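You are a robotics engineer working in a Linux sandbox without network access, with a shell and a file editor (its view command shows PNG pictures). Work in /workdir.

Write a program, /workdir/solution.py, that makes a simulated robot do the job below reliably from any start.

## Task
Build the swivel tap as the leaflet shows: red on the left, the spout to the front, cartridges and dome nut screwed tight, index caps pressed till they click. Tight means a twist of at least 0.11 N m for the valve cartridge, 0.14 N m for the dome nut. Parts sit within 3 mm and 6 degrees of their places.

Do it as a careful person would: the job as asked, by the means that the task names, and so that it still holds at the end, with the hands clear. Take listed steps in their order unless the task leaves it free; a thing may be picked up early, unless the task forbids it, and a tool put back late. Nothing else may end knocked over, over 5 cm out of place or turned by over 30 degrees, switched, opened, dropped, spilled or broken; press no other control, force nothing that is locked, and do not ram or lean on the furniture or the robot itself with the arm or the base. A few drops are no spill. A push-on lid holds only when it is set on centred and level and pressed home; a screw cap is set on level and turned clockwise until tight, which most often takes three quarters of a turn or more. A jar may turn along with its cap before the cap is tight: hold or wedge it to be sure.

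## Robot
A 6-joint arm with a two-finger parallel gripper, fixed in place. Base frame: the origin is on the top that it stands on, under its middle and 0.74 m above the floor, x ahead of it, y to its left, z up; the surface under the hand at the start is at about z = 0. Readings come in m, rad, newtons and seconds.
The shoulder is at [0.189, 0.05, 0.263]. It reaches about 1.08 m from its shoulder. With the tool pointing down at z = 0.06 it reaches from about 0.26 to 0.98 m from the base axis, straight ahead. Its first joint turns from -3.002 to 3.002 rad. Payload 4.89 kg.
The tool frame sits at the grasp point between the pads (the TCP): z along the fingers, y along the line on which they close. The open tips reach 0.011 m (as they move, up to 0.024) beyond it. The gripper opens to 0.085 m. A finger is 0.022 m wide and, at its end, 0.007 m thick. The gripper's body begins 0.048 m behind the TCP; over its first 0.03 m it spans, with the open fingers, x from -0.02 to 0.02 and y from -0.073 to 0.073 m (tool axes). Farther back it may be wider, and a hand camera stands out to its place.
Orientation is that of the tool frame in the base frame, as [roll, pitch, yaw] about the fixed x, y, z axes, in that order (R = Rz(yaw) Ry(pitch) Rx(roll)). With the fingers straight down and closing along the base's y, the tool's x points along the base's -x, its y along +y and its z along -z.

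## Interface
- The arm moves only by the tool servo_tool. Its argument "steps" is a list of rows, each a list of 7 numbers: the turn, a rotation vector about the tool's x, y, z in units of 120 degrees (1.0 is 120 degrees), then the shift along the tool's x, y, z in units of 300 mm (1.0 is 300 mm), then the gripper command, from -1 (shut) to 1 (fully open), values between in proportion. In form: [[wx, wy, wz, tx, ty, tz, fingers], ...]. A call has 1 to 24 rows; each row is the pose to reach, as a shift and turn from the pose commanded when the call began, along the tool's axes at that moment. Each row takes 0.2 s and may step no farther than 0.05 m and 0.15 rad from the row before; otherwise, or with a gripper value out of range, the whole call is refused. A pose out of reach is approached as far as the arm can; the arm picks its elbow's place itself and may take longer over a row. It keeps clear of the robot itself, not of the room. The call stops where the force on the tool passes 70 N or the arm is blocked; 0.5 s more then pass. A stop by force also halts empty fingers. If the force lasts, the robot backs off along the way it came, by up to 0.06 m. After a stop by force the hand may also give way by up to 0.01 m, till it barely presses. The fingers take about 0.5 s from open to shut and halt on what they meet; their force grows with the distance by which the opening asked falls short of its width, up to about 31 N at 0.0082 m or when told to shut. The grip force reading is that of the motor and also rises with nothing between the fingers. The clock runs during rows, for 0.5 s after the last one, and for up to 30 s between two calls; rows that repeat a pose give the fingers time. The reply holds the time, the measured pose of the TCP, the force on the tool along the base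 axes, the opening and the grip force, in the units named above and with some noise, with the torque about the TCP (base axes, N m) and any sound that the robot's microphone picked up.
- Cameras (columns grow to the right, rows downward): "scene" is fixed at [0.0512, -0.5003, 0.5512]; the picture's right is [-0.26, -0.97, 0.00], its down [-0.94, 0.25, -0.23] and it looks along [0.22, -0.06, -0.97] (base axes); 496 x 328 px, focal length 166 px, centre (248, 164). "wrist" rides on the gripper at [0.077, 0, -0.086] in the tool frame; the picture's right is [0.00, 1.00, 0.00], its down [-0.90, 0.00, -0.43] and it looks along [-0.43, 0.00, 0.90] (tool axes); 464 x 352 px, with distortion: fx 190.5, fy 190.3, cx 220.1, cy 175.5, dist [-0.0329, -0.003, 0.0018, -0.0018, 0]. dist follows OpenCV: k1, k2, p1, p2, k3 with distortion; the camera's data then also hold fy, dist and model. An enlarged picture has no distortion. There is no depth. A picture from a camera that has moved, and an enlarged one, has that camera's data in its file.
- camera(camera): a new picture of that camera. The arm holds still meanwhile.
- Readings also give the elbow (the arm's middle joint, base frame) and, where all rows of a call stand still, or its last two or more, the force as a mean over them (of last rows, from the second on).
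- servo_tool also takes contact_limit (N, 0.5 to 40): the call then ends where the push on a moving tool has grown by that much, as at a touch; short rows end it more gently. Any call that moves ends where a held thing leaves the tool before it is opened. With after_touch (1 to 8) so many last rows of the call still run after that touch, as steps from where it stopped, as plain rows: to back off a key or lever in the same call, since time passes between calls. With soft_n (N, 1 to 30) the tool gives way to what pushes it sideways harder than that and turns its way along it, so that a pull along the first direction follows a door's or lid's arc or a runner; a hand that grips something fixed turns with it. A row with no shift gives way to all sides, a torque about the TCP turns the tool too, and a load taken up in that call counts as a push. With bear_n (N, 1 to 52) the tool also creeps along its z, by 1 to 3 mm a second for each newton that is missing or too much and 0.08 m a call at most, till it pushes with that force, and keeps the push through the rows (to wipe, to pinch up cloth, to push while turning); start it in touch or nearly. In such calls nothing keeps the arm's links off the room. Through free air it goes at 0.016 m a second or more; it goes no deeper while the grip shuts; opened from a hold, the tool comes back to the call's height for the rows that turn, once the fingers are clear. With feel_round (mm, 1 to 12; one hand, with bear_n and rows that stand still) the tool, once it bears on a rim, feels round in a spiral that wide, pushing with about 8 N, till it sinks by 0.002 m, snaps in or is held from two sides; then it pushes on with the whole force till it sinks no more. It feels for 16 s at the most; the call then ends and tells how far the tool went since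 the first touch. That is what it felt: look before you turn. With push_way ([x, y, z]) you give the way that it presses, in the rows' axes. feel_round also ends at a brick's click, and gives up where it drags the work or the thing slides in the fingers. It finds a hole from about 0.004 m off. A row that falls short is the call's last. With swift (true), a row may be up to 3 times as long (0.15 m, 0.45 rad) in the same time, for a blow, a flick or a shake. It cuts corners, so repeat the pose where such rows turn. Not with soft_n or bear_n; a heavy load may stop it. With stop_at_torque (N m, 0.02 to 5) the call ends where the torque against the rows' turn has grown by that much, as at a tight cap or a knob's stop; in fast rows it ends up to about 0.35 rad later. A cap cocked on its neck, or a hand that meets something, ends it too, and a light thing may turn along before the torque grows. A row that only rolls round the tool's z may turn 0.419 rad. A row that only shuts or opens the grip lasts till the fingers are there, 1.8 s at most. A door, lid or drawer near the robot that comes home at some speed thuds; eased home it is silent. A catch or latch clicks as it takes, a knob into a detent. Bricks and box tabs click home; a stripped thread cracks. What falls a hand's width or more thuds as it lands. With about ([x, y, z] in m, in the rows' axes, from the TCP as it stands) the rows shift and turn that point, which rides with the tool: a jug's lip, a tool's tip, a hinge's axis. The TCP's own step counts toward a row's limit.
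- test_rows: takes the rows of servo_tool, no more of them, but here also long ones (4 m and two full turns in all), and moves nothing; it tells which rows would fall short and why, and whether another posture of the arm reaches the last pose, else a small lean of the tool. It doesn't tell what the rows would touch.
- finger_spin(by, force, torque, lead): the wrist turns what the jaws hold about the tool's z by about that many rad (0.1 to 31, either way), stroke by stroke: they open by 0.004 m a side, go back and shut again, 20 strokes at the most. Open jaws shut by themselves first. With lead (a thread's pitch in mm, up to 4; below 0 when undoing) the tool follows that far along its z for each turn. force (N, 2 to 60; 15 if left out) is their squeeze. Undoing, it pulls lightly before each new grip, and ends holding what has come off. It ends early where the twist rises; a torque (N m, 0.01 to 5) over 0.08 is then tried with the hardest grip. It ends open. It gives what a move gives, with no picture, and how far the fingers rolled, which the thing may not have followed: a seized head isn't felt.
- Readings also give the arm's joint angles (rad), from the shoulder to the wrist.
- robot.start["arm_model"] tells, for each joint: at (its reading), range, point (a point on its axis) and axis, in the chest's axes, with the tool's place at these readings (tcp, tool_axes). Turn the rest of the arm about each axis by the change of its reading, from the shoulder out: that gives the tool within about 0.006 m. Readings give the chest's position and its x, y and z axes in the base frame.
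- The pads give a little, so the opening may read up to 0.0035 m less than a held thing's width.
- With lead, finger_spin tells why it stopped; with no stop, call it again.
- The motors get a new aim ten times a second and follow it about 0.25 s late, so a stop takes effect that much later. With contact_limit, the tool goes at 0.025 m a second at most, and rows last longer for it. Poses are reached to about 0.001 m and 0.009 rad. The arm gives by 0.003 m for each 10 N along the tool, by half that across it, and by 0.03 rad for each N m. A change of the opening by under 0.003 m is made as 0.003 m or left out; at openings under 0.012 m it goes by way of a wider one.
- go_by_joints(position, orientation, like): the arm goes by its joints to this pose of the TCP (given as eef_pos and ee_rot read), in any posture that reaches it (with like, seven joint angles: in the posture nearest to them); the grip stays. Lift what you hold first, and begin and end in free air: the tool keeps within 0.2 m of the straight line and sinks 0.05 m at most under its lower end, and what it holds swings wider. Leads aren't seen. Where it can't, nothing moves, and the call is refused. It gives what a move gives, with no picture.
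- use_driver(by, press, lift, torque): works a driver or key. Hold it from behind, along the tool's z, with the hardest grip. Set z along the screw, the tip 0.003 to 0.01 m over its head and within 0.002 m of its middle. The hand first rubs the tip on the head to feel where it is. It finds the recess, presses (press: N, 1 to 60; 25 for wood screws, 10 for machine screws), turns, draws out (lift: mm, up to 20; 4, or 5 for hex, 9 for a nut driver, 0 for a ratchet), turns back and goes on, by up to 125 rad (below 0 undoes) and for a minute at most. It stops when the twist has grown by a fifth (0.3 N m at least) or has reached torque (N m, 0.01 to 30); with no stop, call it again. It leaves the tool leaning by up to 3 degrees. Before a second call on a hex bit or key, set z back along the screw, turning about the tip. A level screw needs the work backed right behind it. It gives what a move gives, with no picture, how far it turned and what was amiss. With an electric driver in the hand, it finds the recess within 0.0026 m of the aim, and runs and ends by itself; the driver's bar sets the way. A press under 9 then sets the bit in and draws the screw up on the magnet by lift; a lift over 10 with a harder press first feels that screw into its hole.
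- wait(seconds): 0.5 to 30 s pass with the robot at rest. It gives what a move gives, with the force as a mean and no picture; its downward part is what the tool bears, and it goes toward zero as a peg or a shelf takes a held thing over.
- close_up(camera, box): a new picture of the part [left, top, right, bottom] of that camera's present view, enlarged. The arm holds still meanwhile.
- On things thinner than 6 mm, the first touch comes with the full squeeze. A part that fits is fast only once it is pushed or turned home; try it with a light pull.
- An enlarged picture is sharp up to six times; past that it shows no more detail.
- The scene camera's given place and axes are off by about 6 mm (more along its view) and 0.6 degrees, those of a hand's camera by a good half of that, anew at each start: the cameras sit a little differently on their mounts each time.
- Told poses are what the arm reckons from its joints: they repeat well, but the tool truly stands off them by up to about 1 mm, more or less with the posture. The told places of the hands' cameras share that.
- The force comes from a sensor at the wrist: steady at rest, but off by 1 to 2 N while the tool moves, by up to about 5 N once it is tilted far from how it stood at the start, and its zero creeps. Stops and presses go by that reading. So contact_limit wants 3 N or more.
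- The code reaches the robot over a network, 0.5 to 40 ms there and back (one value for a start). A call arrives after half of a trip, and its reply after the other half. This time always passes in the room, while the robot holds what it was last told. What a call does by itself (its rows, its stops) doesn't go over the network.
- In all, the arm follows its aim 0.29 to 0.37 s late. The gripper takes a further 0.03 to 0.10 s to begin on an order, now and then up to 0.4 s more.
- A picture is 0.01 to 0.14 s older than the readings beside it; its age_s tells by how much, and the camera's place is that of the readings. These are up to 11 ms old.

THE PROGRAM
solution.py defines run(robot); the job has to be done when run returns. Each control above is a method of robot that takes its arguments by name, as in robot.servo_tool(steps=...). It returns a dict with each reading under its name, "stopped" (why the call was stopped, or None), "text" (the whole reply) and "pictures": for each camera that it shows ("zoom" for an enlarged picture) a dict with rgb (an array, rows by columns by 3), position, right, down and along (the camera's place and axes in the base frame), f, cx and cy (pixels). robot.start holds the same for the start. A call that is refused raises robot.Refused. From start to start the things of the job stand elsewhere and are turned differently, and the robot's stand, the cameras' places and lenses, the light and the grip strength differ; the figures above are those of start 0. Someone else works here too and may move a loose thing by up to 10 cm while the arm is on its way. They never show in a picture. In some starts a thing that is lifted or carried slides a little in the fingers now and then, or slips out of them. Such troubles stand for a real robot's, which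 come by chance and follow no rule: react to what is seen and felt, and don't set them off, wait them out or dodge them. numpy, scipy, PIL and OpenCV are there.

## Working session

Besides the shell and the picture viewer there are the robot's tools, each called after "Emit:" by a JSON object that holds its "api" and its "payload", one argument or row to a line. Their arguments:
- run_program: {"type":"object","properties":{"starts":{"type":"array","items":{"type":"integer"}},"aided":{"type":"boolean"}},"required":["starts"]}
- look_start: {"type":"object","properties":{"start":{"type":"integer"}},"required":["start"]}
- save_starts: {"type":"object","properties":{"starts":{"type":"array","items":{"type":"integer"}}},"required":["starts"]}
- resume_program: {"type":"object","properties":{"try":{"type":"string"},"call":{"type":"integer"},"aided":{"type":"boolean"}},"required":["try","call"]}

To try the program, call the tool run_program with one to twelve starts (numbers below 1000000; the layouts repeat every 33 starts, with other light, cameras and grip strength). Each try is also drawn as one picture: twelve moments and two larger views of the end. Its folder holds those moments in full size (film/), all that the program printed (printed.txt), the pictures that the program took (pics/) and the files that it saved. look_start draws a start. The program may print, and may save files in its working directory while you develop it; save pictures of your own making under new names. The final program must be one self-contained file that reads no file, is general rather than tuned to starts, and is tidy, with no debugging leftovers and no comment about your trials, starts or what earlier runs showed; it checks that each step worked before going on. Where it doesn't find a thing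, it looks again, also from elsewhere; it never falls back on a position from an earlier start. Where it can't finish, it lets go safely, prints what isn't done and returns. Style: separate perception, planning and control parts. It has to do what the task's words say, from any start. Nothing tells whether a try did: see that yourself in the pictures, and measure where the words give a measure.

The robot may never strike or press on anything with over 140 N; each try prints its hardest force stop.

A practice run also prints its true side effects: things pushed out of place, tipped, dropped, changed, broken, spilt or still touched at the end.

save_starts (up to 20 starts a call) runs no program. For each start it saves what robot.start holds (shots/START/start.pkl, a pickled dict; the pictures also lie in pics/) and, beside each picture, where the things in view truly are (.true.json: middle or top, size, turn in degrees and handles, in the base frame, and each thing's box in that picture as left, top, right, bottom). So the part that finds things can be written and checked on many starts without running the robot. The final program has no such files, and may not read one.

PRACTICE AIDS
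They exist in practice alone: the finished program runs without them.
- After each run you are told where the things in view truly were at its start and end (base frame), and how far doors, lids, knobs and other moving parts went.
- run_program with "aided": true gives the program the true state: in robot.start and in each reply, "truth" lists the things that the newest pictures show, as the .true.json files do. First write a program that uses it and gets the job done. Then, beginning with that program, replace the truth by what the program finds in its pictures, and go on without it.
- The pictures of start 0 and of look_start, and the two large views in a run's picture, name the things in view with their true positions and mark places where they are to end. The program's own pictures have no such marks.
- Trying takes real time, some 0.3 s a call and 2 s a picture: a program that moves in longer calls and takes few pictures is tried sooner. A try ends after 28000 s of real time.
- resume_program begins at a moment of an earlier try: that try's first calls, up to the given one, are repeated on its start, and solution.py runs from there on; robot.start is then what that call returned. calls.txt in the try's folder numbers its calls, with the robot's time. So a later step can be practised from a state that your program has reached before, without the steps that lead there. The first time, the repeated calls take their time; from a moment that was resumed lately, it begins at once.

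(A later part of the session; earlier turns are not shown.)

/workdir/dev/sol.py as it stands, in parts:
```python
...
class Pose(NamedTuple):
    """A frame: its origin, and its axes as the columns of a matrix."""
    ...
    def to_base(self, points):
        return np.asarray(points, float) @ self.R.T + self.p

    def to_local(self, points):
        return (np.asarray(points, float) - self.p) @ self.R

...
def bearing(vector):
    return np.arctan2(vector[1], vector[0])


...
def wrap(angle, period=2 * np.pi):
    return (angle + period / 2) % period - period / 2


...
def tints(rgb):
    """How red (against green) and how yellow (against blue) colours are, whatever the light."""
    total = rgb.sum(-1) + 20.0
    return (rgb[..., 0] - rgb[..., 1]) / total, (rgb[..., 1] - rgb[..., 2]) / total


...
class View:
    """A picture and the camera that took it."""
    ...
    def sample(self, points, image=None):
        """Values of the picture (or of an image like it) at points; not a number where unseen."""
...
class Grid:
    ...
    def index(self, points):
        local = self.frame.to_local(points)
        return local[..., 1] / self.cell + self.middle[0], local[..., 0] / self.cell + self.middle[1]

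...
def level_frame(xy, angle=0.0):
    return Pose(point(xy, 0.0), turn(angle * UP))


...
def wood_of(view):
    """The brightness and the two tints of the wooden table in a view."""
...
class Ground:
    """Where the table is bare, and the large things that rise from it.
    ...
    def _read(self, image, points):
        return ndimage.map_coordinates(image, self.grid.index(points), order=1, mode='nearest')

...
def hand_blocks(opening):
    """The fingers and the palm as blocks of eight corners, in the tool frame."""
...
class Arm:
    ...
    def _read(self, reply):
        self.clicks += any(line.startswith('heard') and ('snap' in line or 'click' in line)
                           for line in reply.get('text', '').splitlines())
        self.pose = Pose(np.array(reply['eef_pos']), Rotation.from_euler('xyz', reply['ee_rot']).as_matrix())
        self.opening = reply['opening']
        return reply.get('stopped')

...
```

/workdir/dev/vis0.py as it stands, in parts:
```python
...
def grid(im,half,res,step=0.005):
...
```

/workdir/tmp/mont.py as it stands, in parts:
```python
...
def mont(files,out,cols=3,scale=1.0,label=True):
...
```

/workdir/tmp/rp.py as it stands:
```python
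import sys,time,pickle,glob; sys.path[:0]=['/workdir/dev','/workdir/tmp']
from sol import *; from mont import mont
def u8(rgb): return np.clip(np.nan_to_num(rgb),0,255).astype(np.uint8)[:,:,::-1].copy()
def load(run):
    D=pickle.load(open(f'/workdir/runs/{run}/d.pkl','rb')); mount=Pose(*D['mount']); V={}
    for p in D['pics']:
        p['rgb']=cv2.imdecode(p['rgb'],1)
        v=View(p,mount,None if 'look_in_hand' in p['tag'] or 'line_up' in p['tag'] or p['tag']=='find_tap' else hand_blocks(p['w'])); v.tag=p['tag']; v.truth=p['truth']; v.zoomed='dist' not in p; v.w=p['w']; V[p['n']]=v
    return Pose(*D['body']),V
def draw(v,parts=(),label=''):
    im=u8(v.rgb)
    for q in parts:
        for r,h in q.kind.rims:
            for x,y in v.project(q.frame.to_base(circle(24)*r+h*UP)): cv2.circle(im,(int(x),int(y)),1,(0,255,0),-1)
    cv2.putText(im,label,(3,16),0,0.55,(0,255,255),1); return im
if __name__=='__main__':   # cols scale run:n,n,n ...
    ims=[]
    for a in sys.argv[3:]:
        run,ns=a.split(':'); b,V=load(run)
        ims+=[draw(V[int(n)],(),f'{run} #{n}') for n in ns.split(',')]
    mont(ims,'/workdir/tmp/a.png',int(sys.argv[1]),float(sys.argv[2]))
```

View /workdir/tmp/a.png

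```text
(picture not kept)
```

```bash
cd /workdir; cat dev/src/20_view.py; grep -n "class Ground" -A70 dev/src/24_parts.py
```

```text
# ======================================================================================
# Perception
# ======================================================================================

def ramp(value, low, high):
    """0 at low, 1 at high, level beyond both."""
    return np.clip((value - low) / (high - low), 0.0, 1.0)


def tints(rgb):
    """How red (against green) and how yellow (against blue) colours are, whatever the light."""
    total = rgb.sum(-1) + 20.0
    return (rgb[..., 0] - rgb[..., 1]) / total, (rgb[..., 1] - rgb[..., 2]) / total


def likeness(rgb, colour):
    """From 0 to 1, how much colours look like red or blue plastic, or like brass."""
    red, yellow = tints(rgb)
    if colour == 'red':
        return ramp(red - 1.5 * np.maximum(yellow, 0), 0.06, 0.2)
    if colour == 'blue':
        return ramp(-yellow - red, 0.04, 0.18)
    return ramp(yellow, 0.14, 0.22)


class View:
    """A picture and the camera that took it."""

    def __init__(self, picture, mount=CAMERA_MOUNT, hand=None):
        self.rgb = np.asarray(picture['rgb'], np.float32)
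        self.focal = np.array([picture['f'], picture.get('fy', picture['f'])])
        self.centre = np.array([picture['cx'], picture['cy']])
        self.distortion = picture.get('dist')
        axes = np.stack([picture['right'], picture['down'], picture['along']], 1)
        axes = Rotation.from_matrix(axes).as_matrix() @ CAMERA_MOUNT.R.T
        self.tool = Pose(np.array(picture['position']) - axes @ CAMERA_MOUNT.p, axes)
        self.set_mount(mount)
        self.clear = np.ones(self.rgb.shape[:2], np.float32)
        self.covers = []    # (radius, top) of what stands on the axis of the part that is looked at
        if hand is not None:
            self._blank(hand)

    def set_mount(self, mount):
        self.camera = Pose(self.tool.to_base(mount.p), self.tool.R @ mount.R)

    def _blank(self, blocks):
        """Marks what the hand's own blocks (corners in the tool frame) hide."""
        for corners in blocks:
            pixels = self.project(self.tool.to_base(corners), bend=False)
            if np.isfinite(pixels).all():
                cv2.fillConvexPoly(self.clear, cv2.convexHull(pixels.astype(np.int32)), 0.0)
        margin = 2 * int(0.015 * self.focal[0]) + 1
        self.clear = cv2.erode(self.clear, np.ones((margin, margin), np.uint8))

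    def project(self, points, bend=True):
        """Pixels of points; not a number for those behind the camera."""
        local = self.camera.to_local(points)
        depth = np.where(local[..., 2] > 0.01, local[..., 2], np.nan)
        x, y = local[..., 0] / depth, local[..., 1] / depth
        if bend and self.distortion is not None:
            k1, k2, p1, p2, k3 = self.distortion
            r2 = np.minimum(x * x + y * y, 4.0)
            scale = 1 + r2 * (k1 + r2 * (k2 + r2 * k3))
            x, y = (x * scale + 2 * p1 * x * y + p2 * (r2 + 2 * x * x),
                    y * scale + p1 * (r2 + 2 * y * y) + 2 * p2 * x * y)
        return np.stack([x, y], -1) * self.focal + self.centre

    def sample(self, points, image=None):
        """Values of the picture (or of an image like it) at points; not a number where unseen."""
        image = self.rgb if image is None else image
        pixels = np.clip(np.nan_to_num(self.project(points), nan=-9.0) - 0.5, -9, 9999).astype(np.float32)
        count = pixels.size // 2
        sheet = np.resize(pixels, (count // 256 + 1, 256, 2))
        values = cv2.remap(image, sheet, None, cv2.INTER_LINEAR).astype(np.float32)
        values[cv2.remap(self.clear, sheet, None, cv2.INTER_LINEAR) < 0.999] = np.nan
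        return values.reshape(-1, *image.shape[2:])[:count].reshape(pixels.shape[:-1] + image.shape[2:])


class Grid:
    """Square cells over a patch of a frame's xy plane."""

    def __init__(self, frame, half, cell):
        self.frame, self.cell = frame, cell
        self.middle = np.round(np.array([half[1], half[0]]) / cell).astype(int)
        rows, columns = np.indices(2 * self.middle + 1)
        self.floor = self.place(rows, columns)

    def place(self, row, column):
        x, y = (column - self.middle[1]) * self.cell, (row - self.middle[0]) * self.cell
        return self.frame.to_base(np.stack([x, y, np.zeros_like(x)], -1))

    def index(self, points):
        local = self.frame.to_local(points)
        return local[..., 1] / self.cell + self.middle[0], local[..., 0] / self.cell + self.middle[1]

    def level(self, z):
        return self.floor + z * self.frame.R[:, 2]


def level_frame(xy, angle=0.0):
    return Pose(point(xy, 0.0), turn(angle * UP))


def mean_seen(values, otherwise=0.0):
    """The mean over the last axis, with what is unseen counted as `otherwise`."""
    return np.where(np.isnan(values), otherwise, values).mean(-1)


# ---- the body ------------------------------------------------------------------------

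def find_body(view):
    """The frame of the body in a view, and how well it matches, from 0 to 1.

    The body is a dark deck under a bright bar with three brass fittings. The front is told by
    the coloured dots, as far as they show.
    """
    light = view.rgb.mean(-1)
    brass = likeness(view.rgb, 'brass')
    red, yellow = tints(view.rgb)
    grey = ramp(red + yellow, 0.13, 0.07)
    dark = ramp(light / np.median(light), 0.75, 0.5)
    outline = [(x, y) for x in np.linspace(-0.115, 0.115, 7) for y in (-0.047, 0.047)]
    outline += [(x, y) for x in (-0.12, 0.12) for y in (-0.02, 0.02)]
    around = [(x, y) for x in (-0.1, 0.0, 0.1) for y in (-0.12, 0.12)] + [(-0.2, 0), (0.2, 0)]
    cues = [
        (dark, [(x, y, DECK_TOP) for x, y in outline]),
        (grey * (1 - dark), [(x, y, BAR_TOP) for x in (-0.04, 0.04) for y in (-0.012, 0.012)]),
        (brass, [(STATION['red'], 0, SOCKET_TOP) + 0.012 * way for way in circle(6)]),
        (brass, [(STATION['blue'], 0, SOCKET_TOP) + 0.012 * way for way in circle(6)]),
        (brass, [(0, 0, z) for z in np.linspace(0.07, 0.11, 4)]),
        (1 - dark, [(x, y, 0.0) for x, y in around]),
    ]
    grid = Grid(level_frame((0, 0)), (1.1, 1.1), 4 * MM)
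    post = np.nan_to_num(view.sample(grid.level(0.09), brass))
    seeds = grid.floor[post > 0.25]
    if len(seeds) == 0:
        return None, 0.0
    seeds = seeds[::len(seeds) // 1500 + 1]
    best = (0.0, None)
    for angle in np.arange(0, np.pi, np.radians(3)):
        R = turn(angle * UP)
        fits = [mean_seen(view.sample(seeds[:, None] + np.array(points) @ R.T, image), 0.2)
                for image, points in cues]
        match = np.exp(np.mean(np.log(np.array(fits) + 0.1), 0)) - 0.1
        if match.max() > best[0]:
            best = (match.max(), level_frame(seeds[match.argmax()], angle))
    match, body = best
    if body is None:
        return None, 0.0
    turned = level_frame(body.p, bearing(-body.R[:, 0]))
    return max(body, turned, key=lambda frame: dots_shown(view, frame)), match


def dot_place(body, colour):
    return body.to_base([STATION[colour], -DOT_FRONT, DECK_TOP])


def dots_shown(view, body):
    """How plainly the red and the blue dot show where this body frame has them, from 0 to 1."""
    patch = np.concatenate([circle(8) * r for r in (2 * MM, 5 * MM)])
    return np.mean([mean_seen(likeness(view.sample(dot_place(body, colour) + patch), colour))
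                    for colour in COLOURS])


273:class Ground:
274-    """Where the table is bare, and the large things that rise from it.
275-
276-    Pale ones (the leaflet) and dark ones (the robot's own plate) are taken to rise steeply from
277-    their outlines.
278-    """
279-
280-    SLOPE, PALE_TOP, DARK_TOP = 3.0, 0.28, 0.1
281-
282-    def __init__(self, views, body):
283-        self.grid = Grid(body, (0.75, 0.55), 5 * MM)
284-        wooden, light = [], []
285-        for view in views:
286-            rgb, wood = view.sample(self.grid.floor), wood_of(view)
287-            wooden.append(np.where(np.isfinite(rgb[..., 0]), looks(np.nan_to_num(rgb), wood)['wooden'], -1))
288-            light.append(np.nan_to_num(rgb.mean(-1)) / wood[0])
289-        wooden, pale = np.max(wooden, 0), np.max(light, 0) > 0.6
290-        at_body = on_body(body, self.grid.floor, 0.02)
291-        other = (wooden >= 0) & (wooden < 0.5) & ~at_body
292-        self.to_edge = self._outside(self._large(wooden < 0.5) & ~at_body)
293-        self.rises = [(self._outside(self._large(other & pale)), self.PALE_TOP),
294-                      (self._outside(self._large(other & ~pale)), self.DARK_TOP)]
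295-
296-    @staticmethod
297-    def _large(cells):
298-        cells = cv2.morphologyEx(cells.astype(np.uint8), cv2.MORPH_CLOSE, np.ones((3, 3), np.uint8))
299-        return cv2.morphologyEx(cells, cv2.MORPH_OPEN, np.ones((13, 13), np.uint8)) > 0
300-
301-    def _outside(self, cells):
302-        """For each cell, how far it lies outside these cells; below zero within them."""
303-        if not cells.any():
304-            return np.ones(cells.shape)
305-        return (ndimage.distance_transform_edt(~cells) - ndimage.distance_transform_edt(cells)) * self.grid.cell
306-
307-    def _read(self, image, points):
308-        return ndimage.map_coordinates(image, self.grid.index(points), order=1, mode='nearest')
309-
310-    def room(self, points):
311-        """How far points lie inside the open table."""
312-        return self._read(self.to_edge, points)
313-
314-    def clearance(self, points, headroom):
315-        """The least level distance from the points to the things that rise higher."""
316-        z = points[:, 2] - headroom
317-        return min(np.where(z < top, self._read(outside, points) + z / self.SLOPE, 1.0).min()
318-                   for outside, top in self.rises)
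319-
320-
```

```bash
cd /workdir; ls runs/027_start15 runs/027_start15/film; sed -n '430,440p' runs/027_start15/calls.txt | cut -c1-250; cd tmp; cat > t51.py <<'E'
from rp import *
import sys
ims=[]
for run in sys.argv[1:]:
    b,V=load(run)
    W=[v for n,v in V.items() if not v.zoomed and v.tag=='survey']
    G=Ground(W,b)
    L=[u for v in V.values() for u in v.truth or [] if u['name']=='leaflet'][0]
    o=G.rises[0][0]
    im=np.dstack([np.clip(128+o*1000,0,255),np.clip(128+G.rises[1][0]*1000,0,255),(G.to_edge>0)*255]).astype(np.uint8).copy()
    F=level_frame(L['centre'],np.radians(L['yaw']))
    c=F.to_base(np.array([(1,1,0),(1,-1,0),(-1,-1,0),(-1,1,0)])*np.array(L['size'])/2)
    r,cc=G.grid.index(c); cv2.polylines(im,[np.stack([cc,r],1).astype(np.int32)],True,(255,255,255),1)
    print(run,len(W),L['size'],'in body',np.round(b.to_local(F.p),3),round(np.degrees(wrap(bearing(F.R[:,0])-bearing(b.R[:,0])))), 'depth',np.round(G._read(o,F.to_base([(x,y,0) for y in (0.096,0,-0.096) for x in (-0.2,0,0.2)])),3))
    ims.append(im[::-1].copy())
mont(ims,'/workdir/tmp/a.png',3,1.5)
E
python3 t51.py 027_start15 027_start3 027_start11 027_start18 027_start2 027_start13
```

```text
runs/027_start15:
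calls.txt
d.pkl
film
film.png
log.txt
pics
printed.txt
solution.py

runs/027_start15/film:
00_0s.png
01_18s.png
02_45s.png
03_79s.png
04_109s.png
05_151s.png
06_263s.png
07_335s.png
08_423s.png
09_580s.png
10_723s.png
11_869s.png
430 780.8 s servo_tool
431 782.4 s servo_tool
432 784.6 s servo_tool
433 786.4 s servo_tool
434 786.6 s test_rows
435 792.1 s servo_tool
436 792.9 s servo_tool
437 796.5 s servo_tool
438 799.8 s servo_tool
439 800.8 s servo_tool
440 803.0 s servo_tool
027_start15 6 [0.42, 0.193, 0.265] in body [0.049 0.38  0.   ] 2 depth [-0.034 -0.019  0.001  0.043 -0.024  0.008  0.138  0.071  0.037]
027_start3 6 [0.42, 0.193, 0.265] in body [-0.014  0.411  0.   ] 0 depth [-0.006 -0.192 -0.09  -0.011 -0.096 -0.018  0.01   0.004  0.004]
027_start11 6 [0.42, 0.193, 0.265] in body [0.036 0.37  0.   ] 0 depth [-0.003 -0.144 -0.009 -0.011 -0.069  0.01   0.006  0.006  0.036]
027_start18 6 [0.42, 0.193, 0.265] in body [-0.022  0.374  0.   ] 0 depth [-0.005 -0.152 -0.005 -0.013 -0.095 -0.012  0.007 -0.001  0.   ]
027_start2 6 [0.42, 0.193, 0.265] in body [0.029 0.399 0.   ] 4 depth [ 0.001 -0.035 -0.094 -0.01  -0.06  -0.036  0.01   0.006  0.008]
027_start13 6 [0.42, 0.193, 0.265] in body [0.004 0.379 0.   ] -2 depth [-0.043 -0.156 -0.004 -0.03  -0.094  0.015  0.005  0.007  0.004]
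```

View /workdir/tmp/a.png

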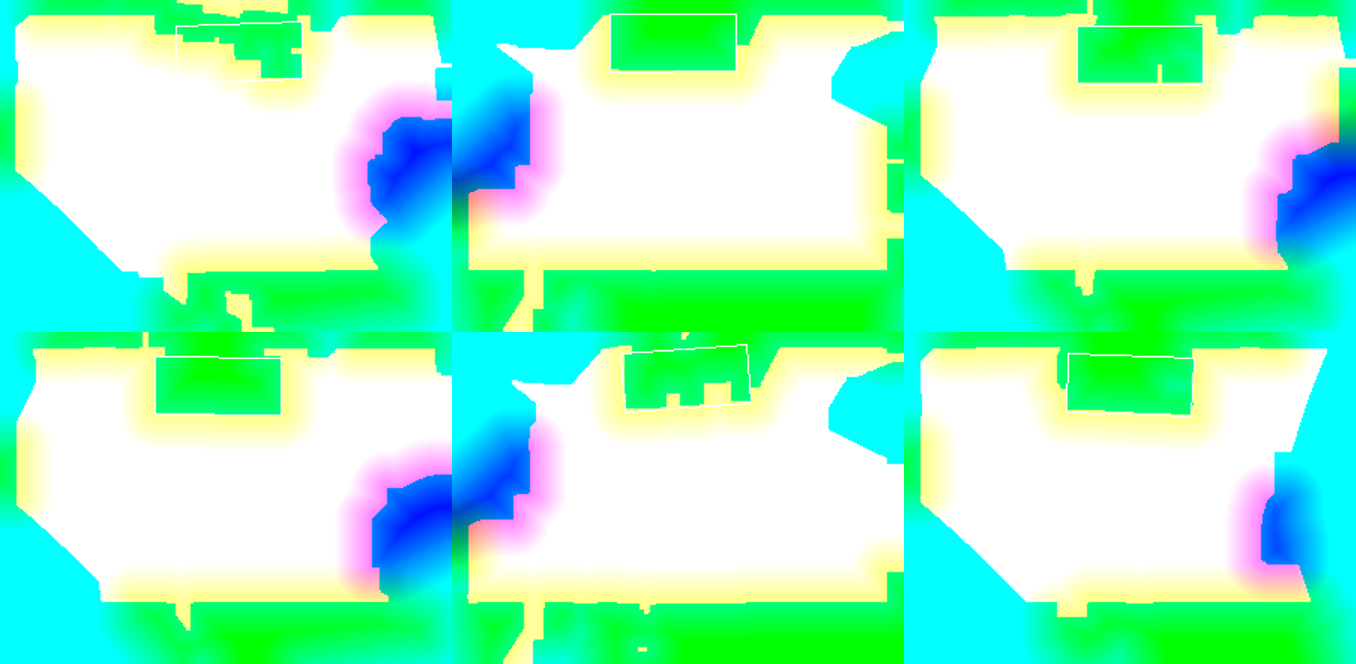

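```bash
cd /workdir; sed -n 1,272p dev/src/24_parts.py; ls runs/*/d.pkl | wc -l
```

```text
# ---- loose parts ---------------------------------------------------------------------

def wood_of(view):
    """The brightness and the two tints of the wooden table in a view."""
    rgb = view.rgb[::4, ::4][view.clear[::4, ::4] > 0]
    red, yellow = tints(rgb)
    wooden = (red > 0.025) & (red < 0.13) & (yellow > 0.035) & (yellow < 0.12)
    if wooden.mean() < 0.05:
        return 135.0, 0.07, 0.07
    return np.median(rgb[wooden].mean(-1)), np.median(red[wooden]), np.median(yellow[wooden])


def looks(rgb, wood):
    """For each look that tells parts apart, how much these colours have it, from 0 to 1."""
    red, yellow = tints(rgb)
    light, warmth = rgb.mean(-1) / wood[0], (red + yellow) / (wood[1] + wood[2])
    found = {colour: likeness(rgb, colour) for colour in COLOURS}
    found['golden'] = ramp(yellow - wood[2], 0.0, 0.06)
    found['grey'] = ramp(warmth, 0.75, 0.45) * ramp(light, 0.3, 0.5) * (1 - found['blue'])
    found['pale'] = ramp(warmth, 0.85, 0.6) * ramp(light, 0.7, 1.0) * (1 - found['blue'])
    found['wooden'] = ramp(warmth, 0.5, 0.7) * ramp(warmth, 1.9, 1.5)
    found['plain'] = 1 - np.maximum(found['red'], found['blue'])
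    found['not grey'], found['not pale'] = 1 - found['grey'], 1 - found['pale']
    return found


def on_body(body, points, margin=0.0):
    return (np.abs(body.to_local(points)[..., :2]) < np.add(BOARD_HALF, margin)).all(-1)


def hidden_by_body(view, body, points):
    """Whether the body stands between the camera and these points."""
    eye, local = body.to_local(view.camera.p), body.to_local(points)
    hidden = np.zeros(local.shape[:-1], bool)
    for half, top in ((DECK_HALF, DECK_TOP), (BAR_HALF, 0.1)):
        z = np.maximum(top, local[..., 2:])
        crossing = eye + (local - eye) * (z - eye[2]) / (local[..., 2:] - eye[2])
        hidden |= (np.abs(crossing[..., :2]) < half).all(-1)
    return hidden


def steepness(view, points):
    """A weight that falls as the camera sees these points more from the side."""
    ray = points - view.camera.p
    return (ray[..., 2] ** 2 / (ray ** 2).sum(-1)) ** 2


def match_kinds(view, grid, body, kinds):
    """For each kind and height of rest: how well it matches at each cell, and how well it shows."""
    wood = wood_of(view)

    @lru_cache(maxsize=2)
    def plan_at(z):
        plan = Plan(view, grid, z)
        plan.seen[hidden_by_body(view, body, grid.level(z))] = 0
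        return plan, looks(plan.rgb, wood)

    for kind, rest in sorted(((kind, rest) for kind in kinds for rest in kind.rests),
                             key=lambda pair: pair[0].height + pair[1]):
        cues = []
        for name, inner, outer, height in kind.bands:
            plan, look = plan_at(rest + height)
            cues.append(plan.band(look[name], inner, outer))
        plan, _ = plan_at(rest + kind.rims[0][1])
        if kind.bands[0][0] not in COLOURS:
            cues += [plan.rim(radius) / 0.8 for radius, _ in (2 * kind.rims)[:2]]
        match = np.prod(np.clip(cues, 0.05, 1), 0) ** (2 / len(cues))
        yield kind, rest, match, ramp(plan.band(plan.seen, 0, kind.radius), 0.7, 1.0)


def propose_parts(views, grid, body, kinds):
    """The places on a grid where the views agree that one of these kinds may stand."""
    totals = {}
    for view in views:
        weight = steepness(view, grid.floor).astype(np.float32)
        for kind, rest, match, shown in match_kinds(view, grid, body, kinds):
            totals[kind, rest] = totals.get((kind, rest), 0) + np.array([match, np.ones_like(match)]) * shown * weight
    off_body, proposals = ~on_body(body, grid.floor), []
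    for (kind, rest), (total, weight) in totals.items():
        score = total / np.maximum(weight, 0.4) * off_body
        for row, column in np.argwhere((score > 0.35) & (score == ndimage.maximum_filter(score, 9))):
            proposals.append(Part(kind, level_frame(grid.floor[row, column]).at_height(rest), score[row, column]))
    return proposals


def best_views(views, points, count=3):
    """The views that show most of these points, the steepest first."""
    showing = [view for view in views if np.isfinite(view.sample(points)).mean() > 0.8]
    return sorted(showing, key=lambda view: -steepness(view, points.mean(0)))[:count]


def confirm(views, part):
    """A proposed part, fitted to its rims and scored by them."""
    kind = part.kind
    frame, fit = fit_rims(best_views(views, part.top + circle(8) * kind.radius), slid(part.frame),
                          (3 * MM, 3 * MM), kind.rims, (1.5 * MM, 0.8 * MM))
    usual = abs(frame.p[2] - kind.rests[0]) < MM
    return Part(kind, frame, fit * np.sqrt(part.score) * (1.0 if usual else 0.8))


def foreign(view):
    """An image of how much a view shows something other than wood."""
    return 1 - looks(view.rgb, wood_of(view))['wooden']


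def find_tube(views, hub, angles=np.radians(np.arange(0, 360, 3))):
    """The spout that has this standing hub, scored by its tube: a bar of metal with wood to both sides."""
    images = [foreign(view) for view in views]

    def posed(angle, dip):
        R = turn(angle * UP) @ turn([0, dip, 0])
        return Pose(point(hub.top - SPOUT.height * R[:, 2], hub.frame.p[2] + SPOUT.radius * np.sin(dip)), R)

    def match(frame):
        line = frame.to_base(TUBE)
        total, weights = 0.0, 0.0
        for view, image in zip(views, images):
            across = unit(np.cross(np.gradient(line, axis=0), line - view.camera.p))
            inside, beside = (view.sample(line + np.multiply.outer(offsets, across) * MM, image).mean(0)
                              for offsets in ((-4.5, 0, 4.5), (-15, -10.5, 10.5, 15)))
            cues = inside * (1 - beside)
            weight = ramp(np.isfinite(cues).mean(), 0.5, 1.0) * steepness(view, frame.p)
            total, weights = total + mean_seen(cues, 0.3) * weight, weights + weight
        return total / max(weights, 0.2)

    dips = (0.0, NOSE_DIP) if hub.frame.p[2] < 5 * MM else (0.0,)
    rough = max(angles, key=lambda angle: match(posed(angle, 0.0)))
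    frame = max((posed(rough + step, dip) for step in np.radians(np.arange(-4, 4.1, 0.5)) for dip in dips), key=match)
    return Part(SPOUT, frame, match(frame))


def overlap(a, b):
    return any(gap(p, q) < 0.8 * (r + s) for p, r, _ in a.posts() for q, s, _ in b.posts())


def find_parts(views, grid, body, wanted):
    """The loose parts in the views, as far as they are in the list of wanted kinds."""
    candidates = [confirm(views, part) for part in propose_parts(views, grid, body, list(dict.fromkeys(wanted)))]
    hubs = sorted((part for part in candidates if part.kind is SPOUT), key=lambda part: -part.score)[:8]
    candidates = [part for part in candidates if part.kind is not SPOUT]
    for hub in hubs:
        spout = find_tube(best_views(views, hub.top[None]), hub)
        candidates.append(Part(SPOUT, spout.frame, np.sqrt(hub.score) * ramp(spout.score, 0.3, 0.6)))
    found, wanted = [], list(wanted)
    for part in sorted(candidates, key=lambda part: -part.score):
        least = 0.6 if part.kind is SPOUT else 0.3
        if part.score > least and part.kind in wanted and not any(overlap(part, other) for other in found):
            found.append(part)
            wanted.remove(part.kind)
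    return found


def find_stand(parts):
    """The frame of the stand, told by the two cartridges in it; None unless both are there."""
    feet = {colour: part.frame.p for part in parts for colour in COLOURS if part.kind is CARTRIDGE[colour]}
    if len(feet) < 2 or abs(gap(*feet.values()) - (STAND_PLACES['red'] - STAND_PLACES['blue'])) > 6 * MM:
        return None
    angle = bearing(feet['red'] - feet['blue'])
    return level_frame(feet['red'] - STAND_PLACES['red'] * heading(angle), angle)


# ---- fallen parts --------------------------------------------------------------------

def own_look(view, kind):
    """An image of how much a view shows what a cartridge or the spout is made of."""
    look = looks(view.rgb, wood_of(view))
    if kind is SPOUT:
        return (1 - look['wooden']) * (1 - look['golden']) * look['plain']
    own, other = COLOURS if kind is CARTRIDGE[COLOURS[0]] else COLOURS[::-1]
    return np.maximum(likeness(view.rgb, 'brass'), look[own]) * (1 - look[other])


def silhouette(pieces, shape):
    """An image of what convex pieces cover; their points are given as (column, row)."""
    image = np.zeros(shape, np.uint8)
    for pixels in np.clip(np.nan_to_num(pieces), -2000, 2000):
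        cv2.fillConvexPoly(image, cv2.convexHull(np.round(16 * pixels).astype(np.int32)), 255, cv2.LINE_AA, 4)
    return image.astype(np.float32) / 255


def fringe(image, width):
    """The band, so many pixels wide, round what an image covers."""
    size = 2 * int(round(width)) + 1
    return cv2.dilate(image, cv2.getStructuringElement(cv2.MORPH_ELLIPSE, (size, size))) - image


def covered(view, part):
    return silhouette(view.project(part.frame.to_base(solids(part.kind))) - 0.5, view.rgb.shape[:2])


def uncovered(view, parts):
    return np.prod([1 - covered(view, part) for part in parts], 0)


def propose_fallen(views, grid, kind, others):
    """The places on a grid and the attitudes in which the outline of a part matches, the best first."""
    images = [own_look(view, kind) * uncovered(view, others) for view in views]
    attitudes = [np.eye(3), *on_its_side(kind)] + [UPSIDE_DOWN] * (kind is SPOUT)
    middle = solids(kind).mean((0, 1))
    local = solids(kind) - middle
    half = int(np.linalg.norm(local, axis=-1).max() / grid.cell) + 8
    proposals = []
    for attitude, floor in product(attitudes, (0.0, STAND_TOP)):
        places = grid.level(floor - (local @ attitude[2]).min())
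        shown = np.array([view.sample(places, image) for view, image in zip(views, images)])
        weights = np.array([steepness(view, places) ** 4 for view in views]) * np.isfinite(shown)
        own, other = ((np.nan_to_num(share) * weights).sum(0) / np.maximum(weights.sum(0), 1e-6)
                      for share in (shown, 1 - shown))
        scores, angles = np.zeros((2, *own.shape))
        for angle in np.radians(np.arange(0, 360, 6)):
            pieces = local @ (turn(angle * UP) @ attitude).T @ grid.frame.R
            inside = silhouette(pieces[..., :2] / grid.cell + half, (2 * half + 1,) * 2)
            beside = fringe(inside, 6 * MM / grid.cell)
            match = correlate(own, inside / inside.sum()) * correlate(other, beside / beside.sum()) ** 2
            angles[match > scores] = angle
            scores = np.maximum(scores, match)
        for cell in map(tuple, np.argwhere((scores > 0.32) & (scores == ndimage.maximum_filter(scores, half)))):
            R = turn(angles[cell] * UP) @ attitude
            proposals.append(Part(kind, Pose(places[cell] - R @ middle, R), scores[cell]))
    return sorted(proposals, key=lambda part: -part.score)


def fit_outline(views, part, others):
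    """A part, shifted and turned above the table till its outline fits in views from several sides."""
    known = [view.clear * uncovered(view, others) for view in views]
    images = [own_look(view, part.kind) * weight for view, weight in zip(views, known)]
    gains = [image - 0.4 * weight for image, weight in zip(images, known)]
    pivot, reach = part.middle, part.reach

    def moved(x):
        R = turn(x[3:] * MM / (0.5 * reach))
        return Part(part.kind, Pose(pivot + x[:3] * MM + R @ (part.frame.p - pivot), R @ part.frame.R))

    def loss(x):
        trial = moved(x)
        sunk = max(0.0, -trial.frame.to_base(solids(part.kind))[..., 2].min() - 0.5 * MM)
        return -sum(np.vdot(covered(view, trial), gain) for view, gain in zip(views, gains)) * (1 - sunk / 0.05)

    x = np.zeros(6)
    for step in (6.0, 2.0):
        x = minimize(loss, x, method='Nelder-Mead', options=dict(
            initial_simplex=np.vstack([x, x + step * np.eye(6)]), xatol=0.3, fatol=np.inf, maxfev=300)).x
    fitted, scores = moved(x), []
    for view, image, weight in zip(views, images, known):
        inside = covered(view, fitted)
        beside = fringe(inside, 5 * MM * view.focal[0] / np.linalg.norm(pivot - view.camera.p))
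        share_inside, share_beside = (np.vdot(mask, image) / (np.vdot(mask, weight) + 1) for mask in (inside, beside))
        scores.append(share_inside * (1 - share_beside) ** 2)
    foot, axes = fitted.frame
    if fitted.lies and part.kind is not SPOUT:
        level = unit(np.cross(UP, axes[:, 2]))
        axes = np.stack([level, np.cross(axes[:, 2], level), axes[:, 2]], 1)
    return Part(part.kind, Pose(foot, axes), np.mean(scores))


def shows_colour(view, part):
    """Whether a part that has a coloured collar shows that colour."""
    colour, inside = part.kind.bands[0][0], covered(view, part)
    return colour not in COLOURS or np.vdot(inside, likeness(view.rgb, colour)) > 0.03 * inside.sum()


def locate_fallen(views, guess, others):
    """A cartridge or the spout, however it lies, in close views from several sides; None if it isn't there."""
    grid = Grid(level_frame(guess.middle), np.full(2, guess.reach + 0.04), 1.5 * MM)
    starts = [*propose_fallen(views, grid, guess.kind, others)[:4], guess]
    fits = [fit_outline(views, start, others) for start in starts]
    return max((part for part in fits if part.score > 0.5 and any(shows_colour(view, part) for view in views)),
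               key=lambda part: part.score, default=None)


# ---- the table -----------------------------------------------------------------------

67
```

```bash
cd /workdir/tmp; cat > t52.py <<'E'
from rp import *
import glob,os
out={}
for f in sorted(glob.glob('/workdir/runs/*/d.pkl')):
    run=f.split('/')[3]
    try:
        D=pickle.load(open(f,'rb')); mount=Pose(*D['mount']); b=Pose(*D['body'])
    except Exception as e: continue
    L=[u for p in D['pics'] for u in p['truth'] or [] if u['name']=='leaflet']
    W=[p for p in D['pics'] if 'dist' in p and p['tag']=='survey'][:6]
    if not L or len(W)<4: continue
    key=(int(run.split('start')[1]))
    out[key]=dict(run=run,W=W,L=L[0],body=tuple(b),mount=tuple(mount))
print(sorted(out))
pickle.dump(out,open('ground.pkl','wb'))
E
python3 t52.py; cat > t53.py <<'E'
from rp import *
A=pickle.load(open('ground.pkl','rb'))
def views(d): return [View({**p,'rgb':cv2.imdecode(p['rgb'],1)},Pose(*d['mount']),hand_blocks(p['w'])) for p in d['W']]
if __name__=='__main__':
  for k,d in sorted(A.items()):
    b=Pose(*d['body']); L=d['L']; F=level_frame(L['centre'],np.radians(L['yaw']))
    pts=F.to_base([(x,y,0) for x in np.linspace(-.19,.19,30) for y in np.linspace(-.08,.08,12)])
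    tb=b.to_base([(x,y,0) for x in np.linspace(-.4,.4,40) for y in (-0.25,-0.2,0.2,0.25)])
    s=[]
    for v in views(d):
        w=wood_of(v); r=[]
        for P in (pts,tb):
            rgb=v.sample(P); rgb=rgb[np.isfinite(rgb[:,0])]
            if len(rgb)<60: break
            a,c=tints(rgb); r.append('%.2f/%.2f'%(np.median((a+c)/(w[1]+w[2])),np.median(rgb.mean(-1))/w[0]))
        if len(r)==2: s.append(f'{w[1]+w[2]:.3f} '+r[0])
    print(k,np.round(b.to_local(F.p)[:2],2),round(np.degrees(wrap(bearing(F.R[:,0])-bearing(b.R[:,0])))),' | '.join(s))
E
python3 t53.py
```

```text
Traceback (most recent call last):
  File "/workdir/tmp/t52.py", line 9, in <module>
    L=[u for p in D['pics'] for u in p['truth'] or [] if u['name']=='leaflet']
                                     ~^^^^^^^^^
KeyError: 'truth'
Traceback (most recent call last):
  File "/workdir/tmp/t53.py", line 2, in <module>
    A=pickle.load(open('ground.pkl','rb'))
                  ~~~~^^^^^^^^^^^^^^^^^^^
FileNotFoundError: [Errno 2] No such file or directory: 'ground.pkl'
```

```bash
cd /workdir/tmp; sed -i "s/for u in p\['truth'\] or \[\]/for u in p.get('truth') or []/" t52.py; python3 t52.py; python3 t53.py
```

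```text
[0, 1, 2, 3, 4, 5, 6, 7, 8, 9, 10, 11, 12, 13, 14, 15, 16, 17, 18, 19, 35, 40, 42, 49]
0 [0.04 0.37] 0 0.122 0.09/1.34 | 0.122 0.13/1.41 | 0.120 0.10/1.33 | 0.120 0.10/1.53 | 0.123 0.12/1.64
1 [0.09 0.37] -5 0.160 0.39/1.34 | 0.155 0.39/1.50 | 0.157 0.37/1.45 | 0.162 0.37/1.61
2 [0.03 0.4 ] 4 0.177 0.46/1.58 | 0.170 0.45/1.72 | 0.171 0.46/1.53 | 0.178 0.44/1.49
3 [-0.01  0.41] 0 0.158 0.36/1.81 | 0.160 0.35/1.76 | 0.160 0.35/1.59
4 [-0.02  0.38] 1 0.151 0.43/1.24 | 0.147 0.38/1.48 | 0.148 0.38/1.40
5 [0.01 0.37] -1 0.159 0.28/1.53 | 0.152 0.26/1.49 | 0.154 0.26/1.56 | 0.162 0.27/1.58
6 [-0.1   0.34] 4 0.159 0.38/1.26 | 0.159 0.35/1.37 | 0.156 0.34/1.44 | 0.156 0.34/1.45 | 0.164 0.33/1.31
7 [0.13 0.35] 2 0.153 0.39/1.50 | 0.148 0.35/1.58 | 0.149 0.35/1.51 | 0.156 0.33/1.51
8 [0.03 0.38] 0 0.159 0.37/1.37 | 0.155 0.37/1.52 | 0.153 0.36/1.53 | 0.155 0.36/1.39 | 0.161 0.35/1.47
9 [-0.01  0.36] 2 0.129 0.23/1.31 | 0.125 0.20/1.48 | 0.127 0.18/1.47 | 0.131 0.18/1.56
10 [-0.    0.38] 0 0.143 0.34/1.46 | 0.141 0.30/1.64 | 0.143 0.29/1.47 | 0.147 0.28/1.48
11 [0.04 0.37] 0 0.143 0.20/1.42 | 0.142 0.20/1.56 | 0.139 0.20/1.53 | 0.144 0.19/1.66
12 [0.   0.38] 0 0.136 0.25/1.46 | 0.130 0.24/1.57 | 0.132 0.23/1.57 | 0.140 0.22/1.74
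13 [0.   0.38] -2 0.139 0.35/1.47 | 0.137 0.32/1.35 | 0.136 0.30/1.58 | 0.137 0.30/1.58 | 0.141 0.29/1.65 | 0.140 0.34/1.51
14 [0.01 0.38] -2 0.126 0.28/1.28 | 0.121 0.23/1.48 | 0.122 0.22/1.42 | 0.127 0.21/1.66
15 [0.05 0.38] 2 0.193 0.55/1.22 | 0.197 0.52/1.41 | 0.188 0.53/1.35 | 0.199 0.51/1.49
16 [0.07 0.38] -2 0.129 0.17/1.59 | 0.124 0.18/1.63 | 0.126 0.18/1.57
17 [0.01 0.38] -1 0.138 0.32/1.54 | 0.135 0.30/1.59 | 0.134 0.29/1.61 | 0.142 0.28/1.69
18 [-0.02  0.37] 0 0.139 0.29/1.32 | 0.137 0.29/1.33 | 0.135 0.28/1.47 | 0.138 0.27/1.44 | 0.143 0.25/1.65
19 [0.  0.4] 3 0.160 0.38/1.47 | 0.157 0.37/1.68 | 0.157 0.38/1.47 | 0.159 0.37/1.44
35 [0.03 0.4 ] 4 0.156 0.36/1.42 | 0.152 0.35/1.56 | 0.152 0.37/1.29 | 0.155 0.35/1.41
40 [0.13 0.35] 2 0.170 0.47/1.46 | 0.168 0.46/1.43 | 0.162 0.45/1.46 | 0.173 0.43/1.52
42 [-0.01  0.36] 2 0.143 0.23/1.66 | 0.141 0.24/1.65 | 0.138 0.23/1.80 | 0.139 0.22/1.83 | 0.146 0.22/1.88
49 [0.07 0.38] -2 0.160 0.37/1.32 | 0.155 0.36/1.48 | 0.156 0.36/1.44
```

```bash
cd /workdir/tmp; cat > t54.py <<'E'
# surveys of all saved runs -> compact file
from rp import *
import glob
out={}
for f in sorted(glob.glob('/workdir/runs/*/d.pkl')):
    run=f.split('/')[3]
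    try:
        D=pickle.load(open(f,'rb')); mount=Pose(*D['mount']); b=Pose(*D['body'])
    except Exception as e: continue
    S=[p for p in D['pics'] if 'dist' not in p and p['tag']=='survey'][:6]
    T={}
    for p in S:
        for u in p.get('truth') or []: T[(u['name'],tuple(np.round(u['centre'],2)))]=u
    if len(S)<5 or not T: continue
    out[int(run.split('start')[1])]=dict(run=run,S=S,T=list(T.values()),body=tuple(b),mount=tuple(mount))
print({k:(len(d['S']),len(d['T'])) for k,d in sorted(out.items())})
pickle.dump(out,open('surv.pkl','wb'))
print([ (u['name']) for u in out[0]['T']])
E
python3 t54.py; grep -n "looks(\|wood_of\|tints(" ../dev/src/*.py
```

```text
{0: (6, 16), 1: (6, 16), 2: (6, 15), 3: (6, 15), 4: (6, 16), 5: (6, 16), 6: (6, 16), 7: (6, 16), 8: (6, 16), 9: (6, 16), 10: (6, 17), 11: (6, 16), 12: (6, 17), 13: (6, 16), 14: (6, 17), 15: (6, 16), 16: (6, 17), 17: (6, 16), 18: (6, 16), 19: (6, 15), 35: (6, 15), 40: (6, 16), 42: (6, 16), 49: (6, 17)}
['base ring', 'valve shroud', 'fluted handle', 'base ring', 'valve shroud', 'fluted handle', 'bearing ring', 'swivel spout', 'valve cartridge', 'index cap', 'valve cartridge', 'index cap', 'dome nut', 'leaflet', 'sealant cartridge', 'peg stand']
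../dev/src/20_view.py:10:def tints(rgb):
../dev/src/20_view.py:18:    red, yellow = tints(rgb)
../dev/src/20_view.py:119:    red, yellow = tints(view.rgb)
../dev/src/22_rims.py:5:    red, yellow = tints(rgb)
../dev/src/24_parts.py:3:def wood_of(view):
../dev/src/24_parts.py:6:    red, yellow = tints(rgb)
../dev/src/24_parts.py:13:def looks(rgb, wood):
../dev/src/24_parts.py:15:    red, yellow = tints(rgb)
../dev/src/24_parts.py:50:    wood = wood_of(view)
../dev/src/24_parts.py:56:        return plan, looks(plan.rgb, wood)
../dev/src/24_parts.py:103:    return 1 - looks(view.rgb, wood_of(view))['wooden']
../dev/src/24_parts.py:166:    look = looks(view.rgb, wood_of(view))
../dev/src/24_parts.py:286:            rgb, wood = view.sample(self.grid.floor), wood_of(view)
../dev/src/24_parts.py:287:            wooden.append(np.where(np.isfinite(rgb[..., 0]), looks(np.nan_to_num(rgb), wood)['wooden'], -1))
```

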